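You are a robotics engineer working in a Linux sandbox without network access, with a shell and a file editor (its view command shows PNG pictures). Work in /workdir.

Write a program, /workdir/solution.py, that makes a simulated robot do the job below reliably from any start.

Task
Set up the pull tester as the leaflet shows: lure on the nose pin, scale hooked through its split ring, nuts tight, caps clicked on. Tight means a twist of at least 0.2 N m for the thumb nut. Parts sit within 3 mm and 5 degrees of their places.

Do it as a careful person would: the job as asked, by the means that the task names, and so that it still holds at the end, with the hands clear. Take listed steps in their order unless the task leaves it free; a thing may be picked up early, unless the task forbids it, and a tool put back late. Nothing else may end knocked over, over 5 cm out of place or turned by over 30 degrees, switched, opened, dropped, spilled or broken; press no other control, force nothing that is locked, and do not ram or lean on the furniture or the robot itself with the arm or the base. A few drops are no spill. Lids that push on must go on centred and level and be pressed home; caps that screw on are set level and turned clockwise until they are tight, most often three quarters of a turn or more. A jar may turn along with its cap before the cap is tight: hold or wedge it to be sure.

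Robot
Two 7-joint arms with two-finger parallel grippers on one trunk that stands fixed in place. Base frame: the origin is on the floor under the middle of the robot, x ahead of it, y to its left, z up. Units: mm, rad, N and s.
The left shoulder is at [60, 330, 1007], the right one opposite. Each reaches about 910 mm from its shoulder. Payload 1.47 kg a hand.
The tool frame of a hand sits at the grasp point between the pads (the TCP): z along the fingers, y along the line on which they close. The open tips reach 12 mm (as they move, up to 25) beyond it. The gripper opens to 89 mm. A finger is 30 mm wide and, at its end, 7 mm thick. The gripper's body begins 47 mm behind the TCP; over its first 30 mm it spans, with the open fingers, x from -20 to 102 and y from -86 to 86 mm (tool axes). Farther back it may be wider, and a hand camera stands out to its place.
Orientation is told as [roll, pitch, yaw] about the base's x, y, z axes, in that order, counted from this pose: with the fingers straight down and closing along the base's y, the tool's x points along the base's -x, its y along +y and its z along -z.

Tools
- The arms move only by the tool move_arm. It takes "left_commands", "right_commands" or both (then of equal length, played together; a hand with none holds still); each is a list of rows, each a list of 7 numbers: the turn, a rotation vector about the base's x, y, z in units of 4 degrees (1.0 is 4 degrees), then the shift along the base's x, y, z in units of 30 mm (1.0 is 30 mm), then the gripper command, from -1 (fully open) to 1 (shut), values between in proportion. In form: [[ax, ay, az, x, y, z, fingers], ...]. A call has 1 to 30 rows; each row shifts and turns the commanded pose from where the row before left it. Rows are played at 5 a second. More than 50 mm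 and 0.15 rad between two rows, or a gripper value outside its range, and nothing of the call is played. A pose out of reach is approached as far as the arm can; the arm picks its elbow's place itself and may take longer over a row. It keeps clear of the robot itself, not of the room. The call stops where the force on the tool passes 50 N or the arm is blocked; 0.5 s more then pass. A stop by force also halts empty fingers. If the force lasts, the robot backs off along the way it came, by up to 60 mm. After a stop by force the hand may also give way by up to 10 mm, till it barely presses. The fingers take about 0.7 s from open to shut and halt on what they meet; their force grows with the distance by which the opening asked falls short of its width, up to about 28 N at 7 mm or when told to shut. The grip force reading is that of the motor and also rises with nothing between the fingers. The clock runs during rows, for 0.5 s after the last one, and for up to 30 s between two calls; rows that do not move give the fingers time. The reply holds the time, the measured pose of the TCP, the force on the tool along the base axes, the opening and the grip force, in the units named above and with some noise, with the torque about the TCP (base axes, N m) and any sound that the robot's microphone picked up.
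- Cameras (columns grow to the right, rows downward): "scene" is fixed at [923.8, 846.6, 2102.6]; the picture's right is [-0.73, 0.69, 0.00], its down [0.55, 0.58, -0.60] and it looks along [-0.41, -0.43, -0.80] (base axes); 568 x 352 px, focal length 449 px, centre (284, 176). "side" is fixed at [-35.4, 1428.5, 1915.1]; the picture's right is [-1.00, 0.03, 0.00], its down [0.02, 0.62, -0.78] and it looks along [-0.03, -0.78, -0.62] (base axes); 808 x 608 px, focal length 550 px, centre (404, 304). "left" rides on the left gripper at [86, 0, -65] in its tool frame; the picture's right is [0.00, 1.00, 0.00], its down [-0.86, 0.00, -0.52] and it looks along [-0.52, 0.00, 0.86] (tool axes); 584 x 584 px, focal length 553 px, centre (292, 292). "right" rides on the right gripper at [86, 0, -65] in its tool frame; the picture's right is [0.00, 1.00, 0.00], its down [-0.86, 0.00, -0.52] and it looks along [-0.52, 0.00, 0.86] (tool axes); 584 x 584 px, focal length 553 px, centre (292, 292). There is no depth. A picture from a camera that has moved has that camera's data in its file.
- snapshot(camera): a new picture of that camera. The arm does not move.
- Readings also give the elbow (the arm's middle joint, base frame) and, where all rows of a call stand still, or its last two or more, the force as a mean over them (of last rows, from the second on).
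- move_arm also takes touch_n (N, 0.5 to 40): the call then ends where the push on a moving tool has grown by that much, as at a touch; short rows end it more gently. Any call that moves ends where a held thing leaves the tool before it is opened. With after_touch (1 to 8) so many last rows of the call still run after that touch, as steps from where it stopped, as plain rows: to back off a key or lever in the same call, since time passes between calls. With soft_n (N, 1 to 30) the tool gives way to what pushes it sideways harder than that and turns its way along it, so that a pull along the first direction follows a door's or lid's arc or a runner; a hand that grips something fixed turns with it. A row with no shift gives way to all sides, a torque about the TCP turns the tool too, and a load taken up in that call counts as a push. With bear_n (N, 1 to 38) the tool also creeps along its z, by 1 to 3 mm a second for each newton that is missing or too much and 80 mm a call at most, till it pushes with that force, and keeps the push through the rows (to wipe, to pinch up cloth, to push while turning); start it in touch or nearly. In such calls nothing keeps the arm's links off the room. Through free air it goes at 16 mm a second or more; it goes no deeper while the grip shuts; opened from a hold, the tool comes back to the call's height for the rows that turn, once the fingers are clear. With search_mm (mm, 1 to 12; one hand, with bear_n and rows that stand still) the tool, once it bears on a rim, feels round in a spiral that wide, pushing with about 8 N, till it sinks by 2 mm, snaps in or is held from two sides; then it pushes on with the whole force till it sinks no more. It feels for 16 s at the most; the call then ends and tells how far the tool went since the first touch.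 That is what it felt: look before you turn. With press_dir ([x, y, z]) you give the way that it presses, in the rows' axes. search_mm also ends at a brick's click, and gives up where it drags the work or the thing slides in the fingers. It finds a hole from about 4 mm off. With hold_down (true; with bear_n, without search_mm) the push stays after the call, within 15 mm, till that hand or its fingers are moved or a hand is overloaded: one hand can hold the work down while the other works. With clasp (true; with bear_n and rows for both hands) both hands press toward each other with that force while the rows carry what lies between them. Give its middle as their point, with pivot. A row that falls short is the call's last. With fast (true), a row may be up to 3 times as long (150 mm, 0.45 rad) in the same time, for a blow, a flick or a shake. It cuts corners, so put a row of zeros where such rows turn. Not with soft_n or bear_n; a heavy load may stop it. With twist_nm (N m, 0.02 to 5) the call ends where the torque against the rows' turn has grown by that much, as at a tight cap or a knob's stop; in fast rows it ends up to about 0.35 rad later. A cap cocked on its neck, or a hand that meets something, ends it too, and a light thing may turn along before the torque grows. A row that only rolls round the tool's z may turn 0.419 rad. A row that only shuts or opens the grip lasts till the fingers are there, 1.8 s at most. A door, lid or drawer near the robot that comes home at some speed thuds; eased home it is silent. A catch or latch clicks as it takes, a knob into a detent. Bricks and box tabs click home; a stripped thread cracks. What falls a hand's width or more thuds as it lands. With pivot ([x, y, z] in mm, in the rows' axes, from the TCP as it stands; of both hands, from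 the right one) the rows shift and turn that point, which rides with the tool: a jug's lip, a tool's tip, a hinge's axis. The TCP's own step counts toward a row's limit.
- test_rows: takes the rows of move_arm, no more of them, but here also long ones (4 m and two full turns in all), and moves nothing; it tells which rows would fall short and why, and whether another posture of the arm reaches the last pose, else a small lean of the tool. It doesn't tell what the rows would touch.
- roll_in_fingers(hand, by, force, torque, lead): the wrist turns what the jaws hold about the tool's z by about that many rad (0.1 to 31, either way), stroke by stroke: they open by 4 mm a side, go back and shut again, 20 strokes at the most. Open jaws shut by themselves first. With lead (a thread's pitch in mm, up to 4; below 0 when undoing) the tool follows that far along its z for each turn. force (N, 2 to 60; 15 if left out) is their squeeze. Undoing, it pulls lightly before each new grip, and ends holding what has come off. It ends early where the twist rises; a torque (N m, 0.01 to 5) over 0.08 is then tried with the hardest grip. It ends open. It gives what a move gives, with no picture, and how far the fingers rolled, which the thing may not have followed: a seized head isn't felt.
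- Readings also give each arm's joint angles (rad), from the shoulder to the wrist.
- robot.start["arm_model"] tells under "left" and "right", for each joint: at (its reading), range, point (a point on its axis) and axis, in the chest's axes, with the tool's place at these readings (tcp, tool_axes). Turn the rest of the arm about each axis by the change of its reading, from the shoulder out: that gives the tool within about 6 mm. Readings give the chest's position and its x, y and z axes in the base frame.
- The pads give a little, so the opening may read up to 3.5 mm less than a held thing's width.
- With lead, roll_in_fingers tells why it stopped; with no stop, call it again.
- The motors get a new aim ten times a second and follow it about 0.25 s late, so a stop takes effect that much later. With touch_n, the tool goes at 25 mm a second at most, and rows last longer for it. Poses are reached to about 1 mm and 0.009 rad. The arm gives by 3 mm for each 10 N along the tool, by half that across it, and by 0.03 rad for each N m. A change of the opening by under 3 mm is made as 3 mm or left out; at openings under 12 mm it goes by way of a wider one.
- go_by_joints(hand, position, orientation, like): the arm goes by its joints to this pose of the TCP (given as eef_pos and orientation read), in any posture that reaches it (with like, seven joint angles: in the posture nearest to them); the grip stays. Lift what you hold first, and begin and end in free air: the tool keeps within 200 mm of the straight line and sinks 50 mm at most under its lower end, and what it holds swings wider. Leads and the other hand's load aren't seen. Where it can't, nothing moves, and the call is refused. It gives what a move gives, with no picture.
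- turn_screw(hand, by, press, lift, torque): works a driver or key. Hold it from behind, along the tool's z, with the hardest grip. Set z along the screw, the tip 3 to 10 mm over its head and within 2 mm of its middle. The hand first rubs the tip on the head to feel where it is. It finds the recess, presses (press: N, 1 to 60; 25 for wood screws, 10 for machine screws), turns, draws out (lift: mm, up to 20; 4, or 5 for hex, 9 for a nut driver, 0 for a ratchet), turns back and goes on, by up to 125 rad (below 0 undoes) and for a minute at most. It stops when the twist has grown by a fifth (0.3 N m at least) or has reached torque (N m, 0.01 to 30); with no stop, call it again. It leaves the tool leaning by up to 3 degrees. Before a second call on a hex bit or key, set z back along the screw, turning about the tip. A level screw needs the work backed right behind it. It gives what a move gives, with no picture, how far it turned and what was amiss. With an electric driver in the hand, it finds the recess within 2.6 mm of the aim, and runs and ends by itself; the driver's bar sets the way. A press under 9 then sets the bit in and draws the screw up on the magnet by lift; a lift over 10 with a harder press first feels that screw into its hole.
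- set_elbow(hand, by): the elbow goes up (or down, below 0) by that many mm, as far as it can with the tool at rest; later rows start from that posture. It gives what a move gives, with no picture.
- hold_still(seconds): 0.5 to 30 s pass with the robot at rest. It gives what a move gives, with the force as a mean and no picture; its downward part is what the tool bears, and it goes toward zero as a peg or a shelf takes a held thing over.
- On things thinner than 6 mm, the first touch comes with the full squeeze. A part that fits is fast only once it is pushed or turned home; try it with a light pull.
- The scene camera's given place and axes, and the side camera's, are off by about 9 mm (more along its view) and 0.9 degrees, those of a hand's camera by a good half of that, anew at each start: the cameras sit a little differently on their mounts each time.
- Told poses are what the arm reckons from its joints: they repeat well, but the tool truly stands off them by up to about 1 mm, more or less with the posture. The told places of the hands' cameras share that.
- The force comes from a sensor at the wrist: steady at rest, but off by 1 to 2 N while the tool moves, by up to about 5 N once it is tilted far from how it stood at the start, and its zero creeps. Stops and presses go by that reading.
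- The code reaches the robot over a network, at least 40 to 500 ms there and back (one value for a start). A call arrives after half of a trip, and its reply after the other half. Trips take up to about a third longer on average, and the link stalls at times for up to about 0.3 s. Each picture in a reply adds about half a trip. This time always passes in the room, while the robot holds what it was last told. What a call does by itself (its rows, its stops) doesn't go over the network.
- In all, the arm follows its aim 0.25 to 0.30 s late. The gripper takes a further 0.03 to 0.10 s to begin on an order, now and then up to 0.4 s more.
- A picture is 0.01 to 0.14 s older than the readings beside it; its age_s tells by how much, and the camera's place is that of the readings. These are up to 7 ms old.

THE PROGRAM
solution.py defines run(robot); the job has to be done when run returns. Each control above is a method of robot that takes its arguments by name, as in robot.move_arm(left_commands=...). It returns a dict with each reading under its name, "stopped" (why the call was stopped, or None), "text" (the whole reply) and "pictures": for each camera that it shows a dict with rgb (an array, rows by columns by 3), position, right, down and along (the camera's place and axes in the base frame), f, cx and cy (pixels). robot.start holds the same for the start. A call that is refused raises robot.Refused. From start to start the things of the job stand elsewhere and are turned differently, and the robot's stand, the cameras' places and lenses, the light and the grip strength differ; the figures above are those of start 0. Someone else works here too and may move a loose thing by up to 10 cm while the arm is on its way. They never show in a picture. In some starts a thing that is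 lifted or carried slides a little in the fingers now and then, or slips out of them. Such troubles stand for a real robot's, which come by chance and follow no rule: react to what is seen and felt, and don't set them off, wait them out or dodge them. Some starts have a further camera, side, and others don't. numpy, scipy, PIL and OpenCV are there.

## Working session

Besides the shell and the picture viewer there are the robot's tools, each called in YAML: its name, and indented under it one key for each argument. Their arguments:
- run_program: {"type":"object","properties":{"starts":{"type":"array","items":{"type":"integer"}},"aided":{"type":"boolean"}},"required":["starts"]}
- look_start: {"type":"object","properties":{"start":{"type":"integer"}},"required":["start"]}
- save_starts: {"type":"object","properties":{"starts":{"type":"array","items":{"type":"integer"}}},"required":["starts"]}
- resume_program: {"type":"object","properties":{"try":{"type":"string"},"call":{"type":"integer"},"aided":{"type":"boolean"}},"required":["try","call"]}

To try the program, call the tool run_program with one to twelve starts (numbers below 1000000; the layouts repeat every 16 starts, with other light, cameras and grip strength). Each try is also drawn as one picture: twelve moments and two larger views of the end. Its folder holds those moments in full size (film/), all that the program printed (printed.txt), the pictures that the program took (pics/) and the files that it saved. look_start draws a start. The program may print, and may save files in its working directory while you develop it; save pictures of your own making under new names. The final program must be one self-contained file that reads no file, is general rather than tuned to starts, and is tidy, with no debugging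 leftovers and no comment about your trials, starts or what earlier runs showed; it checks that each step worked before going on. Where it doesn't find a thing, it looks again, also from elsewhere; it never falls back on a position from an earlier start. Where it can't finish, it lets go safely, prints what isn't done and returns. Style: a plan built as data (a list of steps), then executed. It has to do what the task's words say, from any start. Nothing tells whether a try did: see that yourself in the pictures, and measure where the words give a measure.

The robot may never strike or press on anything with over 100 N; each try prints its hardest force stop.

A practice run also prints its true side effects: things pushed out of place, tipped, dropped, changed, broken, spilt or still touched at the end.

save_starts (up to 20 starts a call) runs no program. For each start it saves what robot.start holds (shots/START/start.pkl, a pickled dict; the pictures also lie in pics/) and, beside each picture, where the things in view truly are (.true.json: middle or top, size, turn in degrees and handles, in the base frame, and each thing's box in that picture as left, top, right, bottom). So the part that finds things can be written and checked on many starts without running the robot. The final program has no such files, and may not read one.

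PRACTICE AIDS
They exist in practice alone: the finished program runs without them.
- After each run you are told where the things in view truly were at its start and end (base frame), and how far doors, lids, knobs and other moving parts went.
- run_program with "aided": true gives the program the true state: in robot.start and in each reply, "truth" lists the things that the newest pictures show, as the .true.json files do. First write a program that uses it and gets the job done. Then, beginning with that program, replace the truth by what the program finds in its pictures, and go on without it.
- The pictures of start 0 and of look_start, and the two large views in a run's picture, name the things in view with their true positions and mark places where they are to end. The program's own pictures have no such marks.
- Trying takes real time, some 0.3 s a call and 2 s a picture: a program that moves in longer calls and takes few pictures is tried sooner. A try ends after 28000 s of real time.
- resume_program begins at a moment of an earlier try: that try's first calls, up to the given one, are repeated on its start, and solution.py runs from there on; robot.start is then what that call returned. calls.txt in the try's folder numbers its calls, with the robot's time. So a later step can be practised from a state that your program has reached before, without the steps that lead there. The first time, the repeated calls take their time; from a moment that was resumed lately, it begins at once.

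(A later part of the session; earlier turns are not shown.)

```bash
cd /workdir && cat src/g_job.py
```

```text
# ---------------------------------------------------------------------------
# The job
# ---------------------------------------------------------------------------

class Step:
    """One picture of the leaflet: a part, and its place in the bed's frame.

    entry: how high over its place the part can first touch what it goes onto;
    feel: whether it is felt into its holes;
    lead_in: (shift along y, height over the entry, tilt about x) for a part that goes in with one corner first;
    onto: the earlier steps whose parts a mishap may put out of place before this one is on;
    mates: (earlier step, point) pairs, for a part that goes onto others, however those have come to sit;
    rest: how far above its place it may come to rest, till it is screwed down (by `thread` mm) or pressed home;
    glide: how far above its place it may be let go, to glide down by itself."""

    def __init__(self, name, kind, place, turn=0.0, entry=0.0, feel=True, lead_in=((0, 1.5, 0), (0, -3, 0)),
                 onto=(), mates=(), rest=0.0, thread=0.0, glide=0.0):
        self.name, self.kind, self.place = name, kind, pose(place, rot(turn * EZ))
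        self.entry, self.feel, self.lead_in, self.onto, self.mates = entry, feel, lead_in, onto, mates
        self.rest, self.thread, self.glide, self.clicks = rest, thread, glide, rest > 0 and not thread

    def way(self, side):
        """The last stretch of the part's way, as poses in the frame of its place, each with a pace."""
        lead_in = [(pose((0, side * y, self.entry + z), rot(side * tilt * EX)), SLOW) for y, z, tilt in self.lead_in]
        return lead_in + [(pose(min(self.thread + 3, self.entry - 3) * EZ), STEADY), (pose((self.thread - 1.5) * EZ), SLOW)]


CORNER_FIRST = ((2.5, 6, 0.12), (2.5, 0, 0.12), (-2, 0, 0.12), (-2, -5, 0), (0, -10, 0))
PLAN = [
    Step('cradle', CRADLE, (0, STUD_Y, 0), entry=50),
    Step('lure', LURE, (0, 104, 21), entry=9, feel=False),
    Step('bridge', BRIDGE, (0, STUD_Y, 12), entry=38, onto=['lure']),
    Step('far nut', NUT, (STUD_X, STUD_Y, 38), entry=12, rest=8, thread=6.4),
    Step('near nut', NUT, (-STUD_X, STUD_Y, 38), entry=12, rest=8, thread=6.4),
    Step('lever', LEVER, PIVOT, turn=0.015, entry=21.5),
    Step('pivot cap', PIVOT_CAP, (*PIVOT[:2], 12), entry=10, rest=5),
    Step('scale', SCALE, (0, -51, 18.2), entry=17, feel=False, onto=['lever']),
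    Step('peg cap', PEG_CAP, (0, -130.45, 31), entry=11, rest=5,
         onto=['lever', 'scale'], mates=[('lever', (PEG_X, 0, 0))]),
    Step('left post', POST, (SOCKET_X, SOCKET_YS[0] + 0.3, 0), entry=13),
    Step('right post', POST, (SOCKET_X, SOCKET_YS[1] - 0.3, 0), turn=PI, entry=13),
    Step('guard', GUARD, (SOCKET_X, 22, 14), entry=46, feel=False, lead_in=CORNER_FIRST, glide=16,
         onto=['left post', 'right post'], mates=[('left post', (0, -4, 0)), ('right post', (0, -4, 0))]),
]
STEPS = {step.name: step for step in PLAN}
PLAN += [STEPS['lever'], STEPS['scale']]        # these two can still shift, so they get a last look
SEARCH_ORDER = (CRADLE, SCALE, LEVER, BRIDGE, LURE, GUARD, POST, NUT, PEG_CAP, PIVOT_CAP)
SWEEPS = [np.array(shift, float) for shift in ((0, 0, 0), (-50, 70, -30), (30, -70, -60))]
TRIES = 25


class Job:
    def __init__(self, robot):
        readings = dict(robot.start)
        self.arms = [Arm(robot, name, readings) for name in ('left', 'right')]
        self.troubles = (Setback, robot.Refused)
        self.room, self.parts = None, {}
        self.fitted = set()         # the steps that have been seen done
        self.bed_lost = False       # whether a view has not shown the bed where it was taken to be
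        self.unseen = []            # the kinds of part that the last sweep did not find
        self.random = np.random.default_rng(0)

    # -- looking

    def ground(self, without=None):
        return Ground(self.room.table, self.room.without(without)) if self.room else Ground(TABLE_HEIGHT, [])

    def use(self, arm):
        for other in self.arms:
            if other is not arm:
                other.park(self.ground())
        return arm

    def view_from(self, arm, T):
        if arm.opening < WIDEST:
            arm.fingers(WIDEST)
        self.use(arm).travel(T, self.ground())
        return arm.look()

    def sweep(self, shift):
        """Pictures of the whole table from above."""
        views = []
        for arm in self.arms:
            for x, y in ((620, 490), (700, 350), (620, 210), (700, 70)):
                eye = np.array([x, y * arm.side, TABLE_HEIGHT + 450]) + shift
                T = facing(eye, eye + (15, 0.1 * eye[1], -450), EX)
                if np.isfinite(arm.strain(T)):
                    views.append(self.view_from(arm, T))
        return views

    def close_views(self, target, distance, count, taken=(), arms=None, rolled=0.0, without=None):
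        views = list(taken)
        for _ in range(count):
            choice = choose_view(arms or self.arms, target, distance, self.ground(), self.ground(without), views, rolled)
            views.append(self.view_from(*choice))
        return views

    def survey(self):
        """Finds board, bed and leaflet, learns how the hands' cameras sit, and finds the parts."""
        views = []
        for shift in SWEEPS:
            views += self.sweep(shift)
            found = find_board(views)
            if found is not None:
                break
        else:
            raise Setback('the board is not to be seen')
        board, bed = Thing(BOARD, found), Thing(BED, found @ pose(BED_ON_BOARD))
        calibrate(views, [board, bed], ROUGH[:2], 1)
        for arm in self.arms:
            arm.lens.grey = board_grey([view for view in views if view.lens is arm.lens], board, bed)
        self.room = Room(board, bed)
        self.room.add_leaflet(views)
        close = []
        for arm in self.arms[::-1]:
            close += self.close_views(apply(bed.T, (0, 70 * arm.side, 5)), 245, 4, arms=[arm], rolled=3)
        calibrate(views + close, [board, bed], ROUGH + FINE, 6)
        self.room.level()
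        for view in views:
            view.colours = None
        self.room.chart_table(views)
        self.gather(views)

    def missing(self):
        kinds = [step.kind for step in STEPS.values()]
        for thing in self.room.things:
            if thing.kind in kinds:
                kinds.remove(thing.kind)
        return sorted(kinds, key=SEARCH_ORDER.index)

    def gather(self, views, middle=WORKSPACE[0], half=WORKSPACE[1], phantoms=()):
        """Adds the missing parts that these views show, but none where a phantom was taken for one."""
        for kind in self.missing():
            thing = Search(kind, views, self.room, self.room.things + list(phantoms)).find(middle, half)
            if thing:
                self.room.things.append(thing)

    def refit_bed(self, views):
        """Follows the bed, which stands loose, and the parts on it."""
        bed = self.room.bed
        if np.mean([view.inside(view.project(apply(bed.T, bed.shape.skin))).mean() for view in views]) < 0.1:
            return
        for _ in range(8):
            before = bed.T
            fit(views, {bed: [0.8, 0.8, 0.1, 1e-4, 1e-4, 0.005]}, self.room.things, ROUGH + FINE)
            self.room.move_bed(bed.T)
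            if norm(offset(before, bed.T) * (1, 1, 1, 0, 0, 150)) < 1:
                break
        borne, due = support(views, bed, self.room.things)
        self.bed_lost |= borne < 0.37 * due - 15

    def find_bed(self):
        """Seeks the bed anew, round the place where it was."""
        views, room = self.sweep(SWEEPS[0]), self.room
        starts = shifted(room.bed.T, [(x, y, 0) for x, y in itertools.product((-60, 0, 60), repeat=2)])
        found = Search(BED, views, room, [room.board]).climb(starts, 20, 0.1, 0, 12)[0]
        room.move_bed(shifted(found, (room.bed.T - found)[2, 3] * EZ))
        self.refit_bed(views)
        self.bed_lost = False

    def refit(self, thing, views, middle, half):
        """Brings a part's pose up to date, and tells whether the views show it."""
        level = math.inf if thing.home is None else thing.home[2, 3] + 1
        search = Search(thing.kind, views, self.room, self.room.without(thing), level)
        found = search.find(middle, half, [thing.T] if search.weigh(thing.T)[2] > 0.3 else [])
        if found:
            thing.T, thing.views = found.T, views
        self.found = found
        return bool(found)

    def inspect(self, thing):
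        """Looks closely at a part and at what lies round it; a part that is no longer there is forgotten."""
        middle, distance = thing.middle, max(205, 2.5 * norm(thing.shape.hull - thing.kind.middle).max())
        views = self.close_views(middle, distance, 2, without=thing)
        self.refit_bed(views)
        if self.bed_lost:
            self.find_bed()
        if not self.refit(thing, views, middle, (50, 50)):
            views = self.close_views(middle, 330, 1, views, without=thing)
            if not self.refit(thing, views, middle, (150, 150)):
                self.room.things.remove(thing)
            return False
        for other in self.room.loose():
            if other is not thing and norm(other.middle - middle) < 130 + other.shape.radius:
                self.recheck(other, views)
        self.gather(views, middle, (170, 170))
        return norm(thing.middle - middle) < 45

    def recheck(self, thing, views):
        """Forgets a part if these views show its spot, and not the part."""
        search = Search(thing.kind, views, self.room, self.room.without(thing))
        if search.weigh(thing.T)[2] > 0.7:
            again = search.sharpen(thing.T, ROUGH + FINE, thing.kind.leaning(thing.T) < 0.04)
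            if not search.likely(again):
                self.room.things.remove(thing)
            elif not thing.views:
                thing.T = again.T

    def locate(self, step):
        """The part for this step, seen closely just now."""
        sweeps, phantoms = SWEEPS[1:] + SWEEPS, []
        for _ in range(12):
            if self.parts.get(step.name) not in self.room.things:
                goal = apply(self.room.bed.T, step.place[:3, 3])
                self.parts[step.name] = min((thing for thing in self.room.loose() if thing.kind is step.kind),
                                            key=lambda thing: norm(thing.middle - goal), default=None)
            thing = self.parts[step.name]
            if sweeps and (not thing or any(kind not in self.unseen for kind in self.missing())):
                self.gather(self.sweep(sweeps.pop(0)), phantoms=phantoms[1:])
                self.unseen = self.missing()
            elif thing and self.inspect(thing):
                return thing
            elif thing and thing not in self.room.things:
                phantoms.append(thing)
        raise Impasse(f'the {step.kind.name} is not to be found')

    def check_load(self, arm):
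        """Sees where the bed is, and how the part sits in the fingers."""
        view, thing = arm.look(), arm.held
        thing.T = view.tool @ arm.grip
        thing.T = find_in_hand(view, thing, self.room.without(thing))
        self.refit_bed([view])
        arm.grip = inv(view.tool) @ thing.T
        thing.T = arm.T @ arm.grip

    # -- places

    def place(self, step, T=None):
        """Where the part is to end; of its turns that are all the same, the one nearest to T."""
        goal = self.room.bed.T @ step.place
        if step.mates:
            meant = np.array([apply(self.room.bed.T @ STEPS[name].place, point) for name, point in step.mates])
            actual = np.array([apply(self.parts[name].T, point) for name, point in step.mates])
            if len(meant) > 1:
                goal = turned(goal, swing(meant[1] - meant[0], actual[1] - actual[0]) * EZ, goal[:3, 3])
            goal = shifted(goal, (actual - meant).mean(0) * (1, 1, 0))
        if T is None:
            return goal
        if step.kind.round:
            D = inv(goal) @ T
            return goal @ pose(R=rot(math.atan2(D[1, 0] - D[0, 1], D[0, 0] + D[1, 1]) * EZ))
        return max(goal @ step.kind.spins, key=lambda spun: (spun * T)[:3, :3].sum())

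    def sits(self, thing, step, proud=0.0, slack=1.0):
        """Whether the part is in its place, or at most so many mm above it."""
        goal, centre = self.place(step, thing.T), (thing.shape.hull.max(0) + thing.shape.hull.min(0)) / 2
        shift = apply(thing.T, centre) - apply(goal, centre)
        turn = offset(goal, thing.T)[3:] * ((1, 0.4, 1) if thing.kind is LURE else 1)
        return norm(shift[:2]) < 2.3 * slack and -4 < shift[2] < proud + 1.5 * slack and norm(turn) < 0.07 * slack

    # -- handling

    def rise(self, arm):
        clear = shifted(arm.T, 25 * (EZ if arm.held else approach(arm.T)))
        arm.move((clear, STEADY), (arm.above(clear, self.room.table), QUICK / 2))

    def descend(self, arm, T, height):
        """Goes over a pose of the tool and down to this height above it, or as far as open fingers have room."""
        hover, ground = arm.raised(T, height), self.ground(arm.held)
        if not arm.held:
            hover = arm.raised(hover, max(0, 8 - ground.gap(apply(hover, np.vstack(hand_points(0, WIDEST))), 6)))
        self.use(arm).travel(arm.above(hover, self.room.table), ground)
        arm.move((hover, QUICK), touch_n=6)

    def pick(self, thing, carry):
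        arm, thing.T = carry.arm, carry.start
        relative = inv(carry.start) @ carry.tool
        tips = apply(carry.tool, hand_outline(carry.width, carry.width)[:16])[:, 2].min()
        self.descend(arm, shifted(carry.tool, 20 * approach(carry.tool)),
                     max(apply(thing.T, thing.shape.hull)[:, 2].max() - tips, 10))
        view = arm.look()
        if not confirm(thing, view, self.room):
            raise Setback(f'the {thing.kind.name} is no longer where it was')
        tool = thing.T @ relative
        if np.ptp(apply(thing.T, thing.shape.hull)[:, 2]) < 5:
            tool = shifted(tool, -EZ)       # so that the fingertips brush the ground as they shut
        arm.fingers(carry.width + 2 * SLACK)
        arm.follow([(shifted(tool, 20 * approach(tool)), STEADY), (shifted(tool, 4 * approach(tool)), STEADY),
                    (tool, SLOW)], touch_n=5)
        if norm(arm.T[:3, 3] - tool[:3, 3]) > 2.5:
            raise Miss(f'the fingers did not get round the {thing.kind.name}')
        arm.fingers(0)
        if not -4 < arm.read('gripper_width') - carry.width < 2.5:
            arm.fingers(carry.width + 2 * SLACK)
            raise Miss(f'the fingers did not close on the {thing.kind.name}')
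        slid = offset(np.eye(4), inv(arm.T) @ thing.T @ carry.grasp) * (1, 0, 1, 0, 1, 0)
        arm.held, arm.grip = thing, stepped(np.eye(4), slid) @ inv(carry.grasp)

    def let_go(self, arm, width):
        arm.held = None
        arm.fingers(width + 2 * SLACK)

    def set_down(self, arm, T):
        self.descend(arm, T @ inv(arm.grip), 20)
        self.check_load(arm)
        tool = T @ inv(arm.grip)
        arm.follow([(shifted(tool, 15 * EZ), STEADY), (shifted(tool, 4 * EZ), STEADY), (shifted(tool, -3 * EZ), SLOW)],
                   touch_n=3)
        if arm.T[2, 3] > tool[2, 3] + 6:
            raise Setback(f'something lies where the {arm.held.kind.name} was to be set down')

    def seat(self, arm, step, end):
        thing = arm.held
        self.descend(arm, end @ inv(arm.grip), step.entry + 8)
        for attempt in range(4):
            self.check_load(arm)
            if self.bed_lost:
                raise Setback('the bed is no longer where it was')
            aside = 0.5 * attempt * self.random.normal(size=3) * (1, 1, 0)
            place, tool = (shifted(T, aside) for T in (self.place(step), self.place(step, thing.T) @ inv(arm.grip)))
            far_off = norm(arm.T[:2, 3] - tool[:2, 3]) > 5
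            arm.move((shifted(tool, (step.entry + 5) * EZ), STEADY), touch_n=6)
            if far_off:
                continue
            arm.follow([(place @ T @ inv(place) @ tool, pace) for T, pace in step.way((-1) ** attempt)], touch_n=4)
            if step.feel and arm.T[2, 3] > tool[2, 3] + max(step.rest - 1, 1):
                arm.stay(3, bear_n=8, search_mm=4, press_dir=[0, 0, -1])
            arm.stay()
            self.check_load(arm)
            if self.sits(thing, step, step.rest + step.glide, 1.4) or arm.snapped:
                return
            arm.move((shifted(arm.T, (tool[2, 3] + step.entry + 8 - arm.T[2, 3]) * EZ), STEADY))
        raise Setback(f'the {step.name} does not go into its place')

    def plan(self, thing, step, doubt, focuses):
        """A carry toward the part's place; the more doubt there is, the more it may differ from the last one."""
        grasps = Grasps(step.kind)
        goal = Station(self.arms, step.kind, self.place(step), self.ground(thing), step.entry + 8)
        return plan_carry(self.arms, thing, goal, self.room, norm(grasps.spot[:, :2]) / 12 * step.feel,
                          doubt * self.random.random((len(self.arms), len(grasps.T))),
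                          [focus + doubt * self.random.normal(size=2) * (15, 50) for focus in focuses])

    def bring(self, thing, step, doubt):
        """Carries the part to its place, or to the next stopover on the way there."""
        carry = self.plan(thing, step, doubt, FOCUSES)
        arm, arm.snapped = carry.arm, False
        try:
            self.pick(thing, carry)
            self.rise(arm)
            if carry.last:
                self.seat(arm, step, carry.end)
            else:
                self.set_down(arm, carry.end)
        except self.troubles:
            self.put_back(arm, carry.start)
            raise
        finally:
            self.let_go(arm, carry.width)
            self.rise(arm)
            thing.caught = step.clicks and arm.snapped

    def put_back(self, arm, T):
        """Sets down what the hand holds where it came from, or failing that, on what is under it."""
        try:
            if arm.held:
                self.rise(arm)
                self.set_down(arm, T)
        except self.troubles:
            if arm.held:
                arm.follow([(shifted(arm.T, (self.room.table - arm.T[2, 3]) * EZ), STEADY)], touch_n=4)

    def slide(self, thing, step, doubt):
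        """Puts a fitted part that has shifted back in its place, without lifting it."""
        carry = self.plan(thing, step, doubt, [])
        arm = carry.arm
        try:
            self.pick(thing, carry)
            tool = self.place(step, thing.T) @ inv(arm.grip)
            arm.follow([(shifted(tool, (arm.T[2, 3] - tool[2, 3]) * EZ), SLOW)], touch_n=4)
        finally:
            self.let_go(arm, carry.width)
            self.rise(arm)

    def shove(self, thing):
        """Pushes a part that can't be gripped where it lies out into the open."""
        arm, (first, last) = choose_shove(self.arms, thing, self.room, self.random)
        self.descend(arm, first, 45)
        try:
            arm.fingers(0)
            arm.follow([(first, STEADY)], touch_n=4)
            arm.follow([(shifted(last, (arm.T[2, 3] - first[2, 3]) * EZ), STEADY)], touch_n=5)
        finally:
            self.rise(arm)

    def screw(self, nut, step):
        """Turns the nut down till it resists or should be down, pulls it tight, and measures the twist it bears."""
        place = self.place(step)
        twister = Twister(self.arms, place, self.ground(nut))
        arm, turned_by = twister.arm, 0
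        due = (nut.T[2, 3] - place[2, 3] + 1) / PITCH * 2 * PI
        self.descend(arm, twister.tool(0), 35)
        try:
            arm.fingers(twister.width + 2 * SLACK)
            arm.move((twister.tool(0), STEADY), touch_n=6)
            nut.caught = True
            while turned_by < (step.thread / PITCH + 4) * 2 * PI:
                angle, resisted = twister.stroke(twister.span, TIGHT)
                turned_by += max(angle, 1.5)
                if resisted or turned_by > due:
                    twister.stroke(1.6, 2 * TIGHT)
                    if twister.test() > TIGHT:
                        nut.fast = True
                        return
                    due = turned_by + 2 * PI
            raise Setback(f'the {step.name} does not get tight')
        finally:
            self.let_go(arm, twister.width)
            self.rise(arm)

    def press(self, cap, step):
        """Pushes a cap home with the ends of the shut fingers. One that takes a second push silently was home before."""
        top = apply(cap.T, cap.shape.hull[:, 2].max() * EZ)
        cost, arm, (tool,) = rate_pushes(self.arms, top[None], [self.ground(cap)])
        if np.isinf(cost):
            raise Setback(f'no hand can press the {step.name}')
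        self.descend(arm, tool, 20)
        try:
            arm.snapped = False
            arm.fingers(0)
            arm.follow([(shifted(tool, 4 * EZ), STEADY), (shifted(tool, -6 * EZ), SLOW)], touch_n=4)
            arm.stay(12, bear_n=26, press_dir=[0, 0, -1])
        finally:
            self.rise(arm)
        cap.caught, cap.fast = True, arm.snapped or cap.caught

    def carry_out(self, step):
        """Looks at the step's part and does the next thing that it needs, till a look shows that it needs nothing."""
        doubt, misses, shaken = 0, 0, False
        for _ in range(TRIES):
            try:
                thing = self.locate(step)
                if norm(thing.middle - apply(self.place(step), step.kind.middle)) > 15:
                    thing.home, thing.caught, thing.fast = None, False, False
                if thing.caught or self.sits(thing, step, step.rest):
                    if thing.fast or not step.rest:
                        thing.home = inv(self.room.bed.T) @ thing.T
                        self.fitted.add(step.name)
                        return
                    (self.press if step.clicks else self.screw)(thing, step)
                elif step.name in self.fitted and self.sits(thing, step, slack=6):
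                    self.slide(thing, step, doubt)
                elif shaken and step.onto:
                    for name in step.onto:
                        self.carry_out(STEPS[name])
                elif misses == 2:
                    self.shove(thing)
                else:
                    thing.home = None
                    self.bring(thing, step, doubt)
                misses, shaken = 0, False
            except self.troubles as trouble:
                print(f'{step.name}: {trouble}')
                doubt = min(doubt + (not isinstance(trouble, Slip)), 3)
                misses = misses + 1 if isinstance(trouble, Miss) else 0
                shaken = not misses
        raise Impasse(f'the {step.name} could not be fitted')

    def finish(self):
        """Takes the hands away."""
        for arm in self.arms:
            try:
                arm.park(self.ground())
            except self.troubles as trouble:
                print(f'The {arm.name} hand is not parked: {trouble}')


def run(robot):
    job, left = Job(robot), list(PLAN)
    try:
        job.survey()
        while left:
            job.carry_out(left[0])
            left.pop(0)
    except (Impasse, *job.troubles) as reason:
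        print(f'Stopped: {reason}.')
    job.finish()
    print('Not done: ' + ', '.join(step.name for step in left) if left else 'The pull tester is set up.')
```

```bash
cd /workdir && cat src/f_plan.py
```

```text
# ---------------------------------------------------------------------------
# Choosing views, grasps and places to set a part down between two grasps
# ---------------------------------------------------------------------------

SLACK = 4.5     # between an open finger and the part
FOCUSES = [(580, 0), (470, 0), (520, 200), (520, -200)]     # about which parts are set down on their way
TIGHT = 0.21    # N m
PITCH = 1.0     # of the studs' thread


def facing(eyes, target, ups):
    """The poses of the tool for which the camera looks from each eye at the target."""
    along = unit(target - eyes)
    right = unit(np.cross(along, ups))
    return pose(eyes, np.stack([right, np.cross(along, right), along], -1)) @ inv(CAMERA)


def choose_view(arms, target, distance, ground, in_the_way, taken, rolled):
    """An arm and a pose from which it sees the target, well apart from the views already taken.

    `rolled` is the weight of having the camera turned differently about its own axis too."""
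    far, slant, heading, roll = (a.ravel() for a in np.meshgrid(
        (1, 1.2, 1.5, 2), (0.2, 0.45, 0.7), np.arange(12) * PI / 6, np.arange(8) * PI / 4))
    rays = np.column_stack([np.sin(slant) * np.cos(heading), np.sin(slant) * np.sin(heading), np.cos(slant)])
    tools = facing(target + distance * far[:, None] * rays, target, rot(roll[:, None] * EZ) @ EX)
    points = apply(tools, hand_outline())
    free = (tools[:, 2, 2] < -math.cos(STEEPEST)) & (ground.gap(points, 20) > 20)
    free &= points[..., 2].min(1) > ground.table + 95
    sight = target + rays[:, None] * np.arange(15, 200, 6)[:, None]
    costs = 3 * far + 2 * np.abs(slant - 0.47) + 3 * (in_the_way.gap(sight) < 0) + np.where(free, 0, np.inf)
    for view in taken:
        costs += 4 * np.maximum(1 - np.arccos(np.clip(rays @ unit(view.eye - target), -1, 1)) / 0.9, 0)
        costs += rolled * np.maximum(tools[:, :3, 1] @ view.tool[:3, 1], 0)
    costs = np.array([costs + arm.strain(tools) + 1.5 * arm.parked
                      + 0.6 * np.abs(arm.joints(tools)[0] - arm.read('joint angles')).max(1) for arm in arms])
    which, best = np.unravel_index(costs.argmin(), costs.shape)
    if np.isinf(costs[which, best]):
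        raise Setback('no hand can look there')
    return arms[which], tools[best]


@functools.cache
class Grasps:
    """The ways to grip a kind of part: the tool's pose in the part's frame, the width, where the pads bear, a cost."""

    def __init__(self, kind):
        found = [grasp for hold in kind.holds for grasp in self.around(kind, *hold)]
        self.T, self.width, self.spot, self.cost = map(np.array, zip(*found))

    @staticmethod
    def around(kind, axis, width, centre, half):
        face = np.unique(np.array(list(itertools.product(np.linspace(-1, 1, 7), repeat=3))) * half, axis=0)
        boxes = np.sort(hand_boxes(width + 1, width + 2 * SLACK), axis=-1)
        cloud = thinned(kind.shape.cloud, 5) - centre
        asides = (-10, -5, 0, 5, 10) if kind.round else (-10, 0, 10)
        for y, angle in itertools.product((axis, -axis), np.arange(36) * PI / 18):
            z = rot(angle * axis) @ np.roll(axis, 1)
            R = np.stack([np.cross(y, z), y, z], 1)
            spots, body = face @ R, cloud @ R
            reaches = [(spots[:, 2].min() + depth, asides, 3) for depth in (3.2, 5, 7.5, 11, 16, 24)]
            if kind.sheet and abs(z[0]) > 0.7:      # where it lies flat, the pads' corners go down to its underside
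                reaches += [((kind.sheet / 2 - 0.4 - 15 * abs(R[0, 0])) / abs(z[0]) - aside * R[0, 0] / z[0], [aside], 1.4)
                            for aside in (-16, -12, 0, 12, 16)]
            for tip, xs, least in reaches:
                origins = np.outer(xs, EX) + (tip - fingertip(width)) * EZ
                near = body[(np.abs(body[:, 1]) > width / 2) | (body[:, 2] < origins[0, 2] - 45), None]
                for origin in origins if tip < spots[:, 2].max() + 8 else ():
                    inset = np.minimum(15 - np.abs(spots[:, 0] - origin[0]), tip - spots[:, 2])
                    in_the_way = ((near - origin > boxes[..., 0]) & (near - origin < boxes[..., 1])).all(-1)
                    if inset.max() > least and not in_the_way.any():
                        touched = face[inset > 0] + centre
                        spot = touched.mean(0)
                        cost = 6 / inset.max() + 4 / (2 + norm(touched.std(0))) + norm(spot - kind.middle) / 60
                        yield pose(centre + R @ origin, R), width, spot, cost


def approach(T):
    """The way along which the open fingers leave a part: as near to straight up as their planes allow."""
    return unit(EZ - T[2, 1] * T[:3, 1])


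def rate_tools(arms, tools, widths, ground, rise):
    """A cost for each arm and each pose of the tool; infinite where it can't get there, or rise from there."""
    costs = np.where(tools[:, 2, 2] < -math.cos(STEEPEST), 3 * (1 + tools[:, 2, 2]), np.inf)
    for width in np.unique(widths):
        ends, body = hand_points(width, width + 2 * SLACK)
        checks = ((hand_outline(width, width + 2 * SLACK), 0, 0.2, 0.2), (ends, 2, 0.2, 3), (body, 8, 4, 10))
        for points, grow, least, ample in checks:
            left = np.flatnonzero(np.isfinite(costs) & (widths == width))
            for some in np.array_split(left, 1 + len(left) * len(points) // 50000):
                placed = apply(tools[some], points)
                gap, crowded = ground.gap(placed, grow), grow and ground.gap(placed, grow + 7) < -8
                costs[some] += np.where(gap > least, np.maximum(1 - gap / ample, 0) + 6 * (gap < 1.2) + crowded, np.inf)
    left, costs = np.isfinite(costs), np.tile(costs, (len(arms), 1))
    costs[:, left] += [np.maximum(arm.strain(tools[left]), arm.strain(shifted(tools[left], rise * EZ))) for arm in arms]
    return costs


class Station:
    """A pose of a part, and what it costs each arm to have each grasp on it there.

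    With `askew`, the pads may also meet the part at so slight an angle that it rolls into line as they shut."""

    def __init__(self, arms, kind, T, ground, rise=25, askew=(0,)):
        grasps = Grasps(kind)
        spins, angles = np.repeat(kind.spins, len(askew), axis=0), np.tile(askew, len(kind.spins))
        tools = np.array([T @ spin @ turned(grasps.T, angle * grasps.T[:, :3, 0], grasps.spot) if angle
                          else T @ spin @ grasps.T for spin, angle in zip(spins, angles)])
        costs = rate_tools(arms, tools.reshape(-1, 4, 4), np.tile(grasps.width, len(tools)), ground, rise)
        costs = costs.reshape(len(arms), len(tools), -1) + 20 * np.abs(angles)[:, None]
        costs += 2 * np.abs(tools[..., 2, 1]) * kind.round
        best = costs.argmin(1)
        self.costs, self.poses = costs.min(1), T @ spins[best]
        self.tools = np.float32(tools[best, np.arange(len(grasps.T))])


def free_places(kind, R, room, ground, focus):
    """Poses with this tilt on flat, empty spots near the focus."""
    grid = Grid((570, 0), (130, 300), 10.0)
    spots = grid.points(0).reshape(-1, 3)
    for yaw in np.arange(0, 2 * PI, 2 * PI if kind.round and abs(R[2, 2]) > 0.9 else PI / 6):
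        poses = pose(spots - rot(yaw * EZ) @ R @ kind.middle, rot(yaw * EZ) @ R)
        space = ground.space(room)[ground.index(apply(poses, kind.shape.skin))].min(1)
        merit = np.minimum(space, 40) - np.abs(spots[:, 1] - focus[1]) / 8 - np.maximum(spots[:, 0] - focus[0], 0) / 4
        merit[space < 10] = -np.inf
        if np.isfinite(merit.max()):
            yield ground.drop(kind.shape.hull, poses[merit.argmax()], 0)


def stopovers(arms, kind, room, ground, focus):
    """(station where the part is let go, station where it then lies, cost) for each way to set it down."""
    for i, rest in enumerate(kind.rests):
        size = np.ptp(kind.shape.hull @ rest.T, axis=0)
        for T in free_places(kind, rest, room, ground, focus):
            lying = Station(arms, kind, T, ground)
            yield lying, lying, 3 + 0.5 * size[2] / size[:2].min()
            for lean in (lean for index, lean in kind.rolls if index == i):
                leaning = ground.drop(kind.shape.hull, turned(T, T[:3, :3] @ lean, apply(T, kind.middle)), 0)
                yield Station(arms, kind, leaning, ground), lying, 5


Carry = collections.namedtuple('Carry', 'arm grasp width start tool end last')


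def plan_carry(arms, thing, goal, room, last_costs, doubts, focuses):
    """The next carry on the cheapest way to the goal, which is a Station.

    Stopovers near the focuses change the grasp or the arm."""
    kind, grasps, ground = thing.kind, Grasps(thing.kind), Ground(room.table, room.without(thing))
    start = Station(arms, kind, thing.T, ground)
    if start.costs.min() > 2:
        start = Station(arms, kind, thing.T, ground, askew=(0, -0.12, 0.12))
    if np.isinf(start.costs.min()):
        raise Miss(f'no grasp fits the {kind.name} where it lies')
    grip, ways, onward = grasps.cost + doubts, [], [goal.costs + last_costs]
    totals, least = start.costs + grip + np.array(onward), (start.costs + grip).min() + (onward[0] + grip).min()
    for count, focus in enumerate(focuses):
        if totals.min() > least + (25 if count else 4):
            ways += stopovers(arms, kind, room, ground, focus)
            for _ in range(4):
                best = np.min(onward, axis=0) + grip
                onward = onward[:1] + [put.costs + cost + (get.costs + best).min() for put, get, cost in ways]
            totals = start.costs + grip + np.array(onward)
    stations = [goal] + [put for put, _, _ in ways]
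    if np.isinf(totals.min()):
        raise Miss(f'no grasp takes the {kind.name} to its place')
    where, arm, i = np.unravel_index(totals.argmin(), totals.shape)
    return Carry(arms[arm], grasps.T[i], grasps.width[i], start.poses[arm, i], start.tools[arm, i].astype(float),
                 stations[where].poses[arm, i], where == 0)


def rate_pushes(arms, points, grounds):
    """The cheapest way to have the ends of the shut fingers at each of these points in turn: cost, arm and tool poses."""
    lean, heading = (a.reshape(-1, 1) for a in np.meshgrid(np.arange(-4, 5) * 0.15, np.arange(24) * PI / 12))
    R = rot(heading * EZ) @ rot(lean * EY) @ DOWN
    corners = np.column_stack([-15 * np.sign(R[:, 2, 0].round(3)), 0 * lean, fingertip(0) + 0 * lean])
    tools = pose(points[:, None] - (R @ corners[..., None])[..., 0], R)
    costs = sum(rate_tools(arms, stop, np.zeros(len(R)), ground, 25) for stop, ground in zip(tools, grounds))
    which, best = np.unravel_index((costs + 0.5 * (lean[:, 0] != 0)).argmin(), costs.shape)
    return costs[which, best], arms[which], tools[:, best]


def choose_shove(arms, thing, room, random):
    """An arm, and the first and last pose of its tool, for pushing a part out into the open."""
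    ground, cluttered = Ground(room.table, room.without(thing)), Ground(room.table, room.things)
    skin, cloud = apply(thing.T, thing.shape.skin), apply(thing.T, thing.shape.cloud) - thing.middle
    found = [(math.inf, None, None)]
    for way, length in itertools.product(rot(np.outer(np.arange(12) * PI / 6, EZ)) @ EX, (20, 40, 70)):
        path = skin + np.linspace(0, length, 12)[:, None, None] * way
        met = cloud[np.abs(cloud @ np.cross(way, EZ)) < 10]
        rear = -(met @ way).min()
        line = thing.middle + (np.linspace(-22, length - 8, 12) - rear)[:, None] * way
        line[:, 2] = ground.height(line, 16).max() + 1.9
        if (line[0, 2] < thing.middle[2] + met[:, 2].max() - 1.5 and ground.gap(path, -3).min() > -2
                and room.bare[room.grid.index(path[-1])].all()):
            cost, arm, tools = rate_pushes(arms, line[[0, -1]], (cluttered, ground))
            space = min(ground.space(room)[ground.index(path[-1])].min(), 20)
            found.append((cost - space / 2 + length / 10 + rear / 4 + 3 * random.random(), arm, tools))
    cost, arm, tools = min(found, key=operator.itemgetter(0))
    if np.isinf(cost):
        raise Setback(f'the {thing.kind.name} can be neither gripped nor pushed free')
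    return arm, tools


class Twister:
    """The arm and the grasp that turn the nut at this place in the least time, stroke by stroke."""

    def __init__(self, arms, place, ground):
        grasps, count = Grasps(NUT), len(NUT.spins)
        tools = ((place @ NUT.spins)[:, None] @ grasps.T).reshape(-1, 4, 4)
        costs = rate_tools(arms, tools, np.tile(grasps.width, count), ground, 35).reshape(len(arms), count, -1)
        paces = 0.095 / np.sqrt(np.maximum(norm(grasps.T[:, :2, 2]), 0.1))
        off_centre = np.abs(apply(inv(grasps.T), NUT.middle)[:, 0])     # a nut near the pads' edge works its way out
        grip, spans = grasps.cost + (off_centre / 6) ** 2, np.arange(2, 20)
        totals = np.array([np.max([np.roll(costs, i, axis=1) for i in range(span + 1)], axis=0)
                           + grip + 12 / span + 0.5 / paces for span in spans])
        if np.isinf(totals.min()):
            raise Setback('no hand can turn the nut')
        span, arm, first, i = np.unravel_index(totals.argmin(), totals.shape)
        self.arm, self.grasp, self.width, self.pace = arms[arm], grasps.T[i], grasps.width[i], paces[i]
        self.start, self.span = place @ NUT.spins[first], spans[span] * 2 * PI / count

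    def tool(self, angle):
        """The tool's pose so far into a stroke."""
        return self.start @ pose(-angle / (2 * PI) * PITCH * EZ, rot(-angle * EZ)) @ self.grasp

    def angle(self):
        D = inv(self.start) @ self.arm.T @ inv(self.grasp)
        return self.span / 2 + wrap(-math.atan2(D[1, 0], D[0, 0]) - self.span / 2)

    def turn(self, to, **options):
        angles = np.linspace(self.angle(), to, 2 + int(abs(to - self.angle()) / self.pace))[1:]
        return self.arm.play([self.tool(angle) for angle in angles], fast=bool(self.pace > 0.14), **options)

    def check_grip(self):
        if abs(self.arm.read('gripper_width') - self.width) > 3:
            raise Setback('the nut is not between the fingers')

    def grip(self):
        self.arm.fingers(0)
        self.check_grip()

    def back(self):
        self.check_grip()
        self.arm.fingers(self.width + 2 * SLACK)
        if self.turn(0):
            raise Setback('the hand met something at the nut')

    def stroke(self, by, most):
        """Turns the nut by that angle or till the twist has grown by `most`. Tells how far, and whether it resisted."""
        self.grip()
        resisted, angle = self.turn(min(by, self.span), twist_nm=most), self.angle()
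        self.back()
        return angle, resisted

    def twist(self):
        lever = (self.arm.T[:3, 3] - self.start[:3, 3]) / 1000
        return (self.arm.read('ft_torque') + np.cross(lever, self.arm.read('contact_force')))[2]

    def test(self):
        """The twist that the nut bears as the fingers go slowly over one of its flats."""
        idle, loaded = [], []
        for _ in range(3):
            self.arm.stay()
            idle.append(self.twist())
        self.grip()
        for angle in np.linspace(0.08, min(self.span, 0.7), 9):
            self.turn(angle)
            loaded.append(self.twist())
            if loaded[-1] > np.mean(idle) + 2 * TIGHT:
                break
        self.back()
        return np.mean(sorted(loaded)[-2:]) - np.mean(idle)
```

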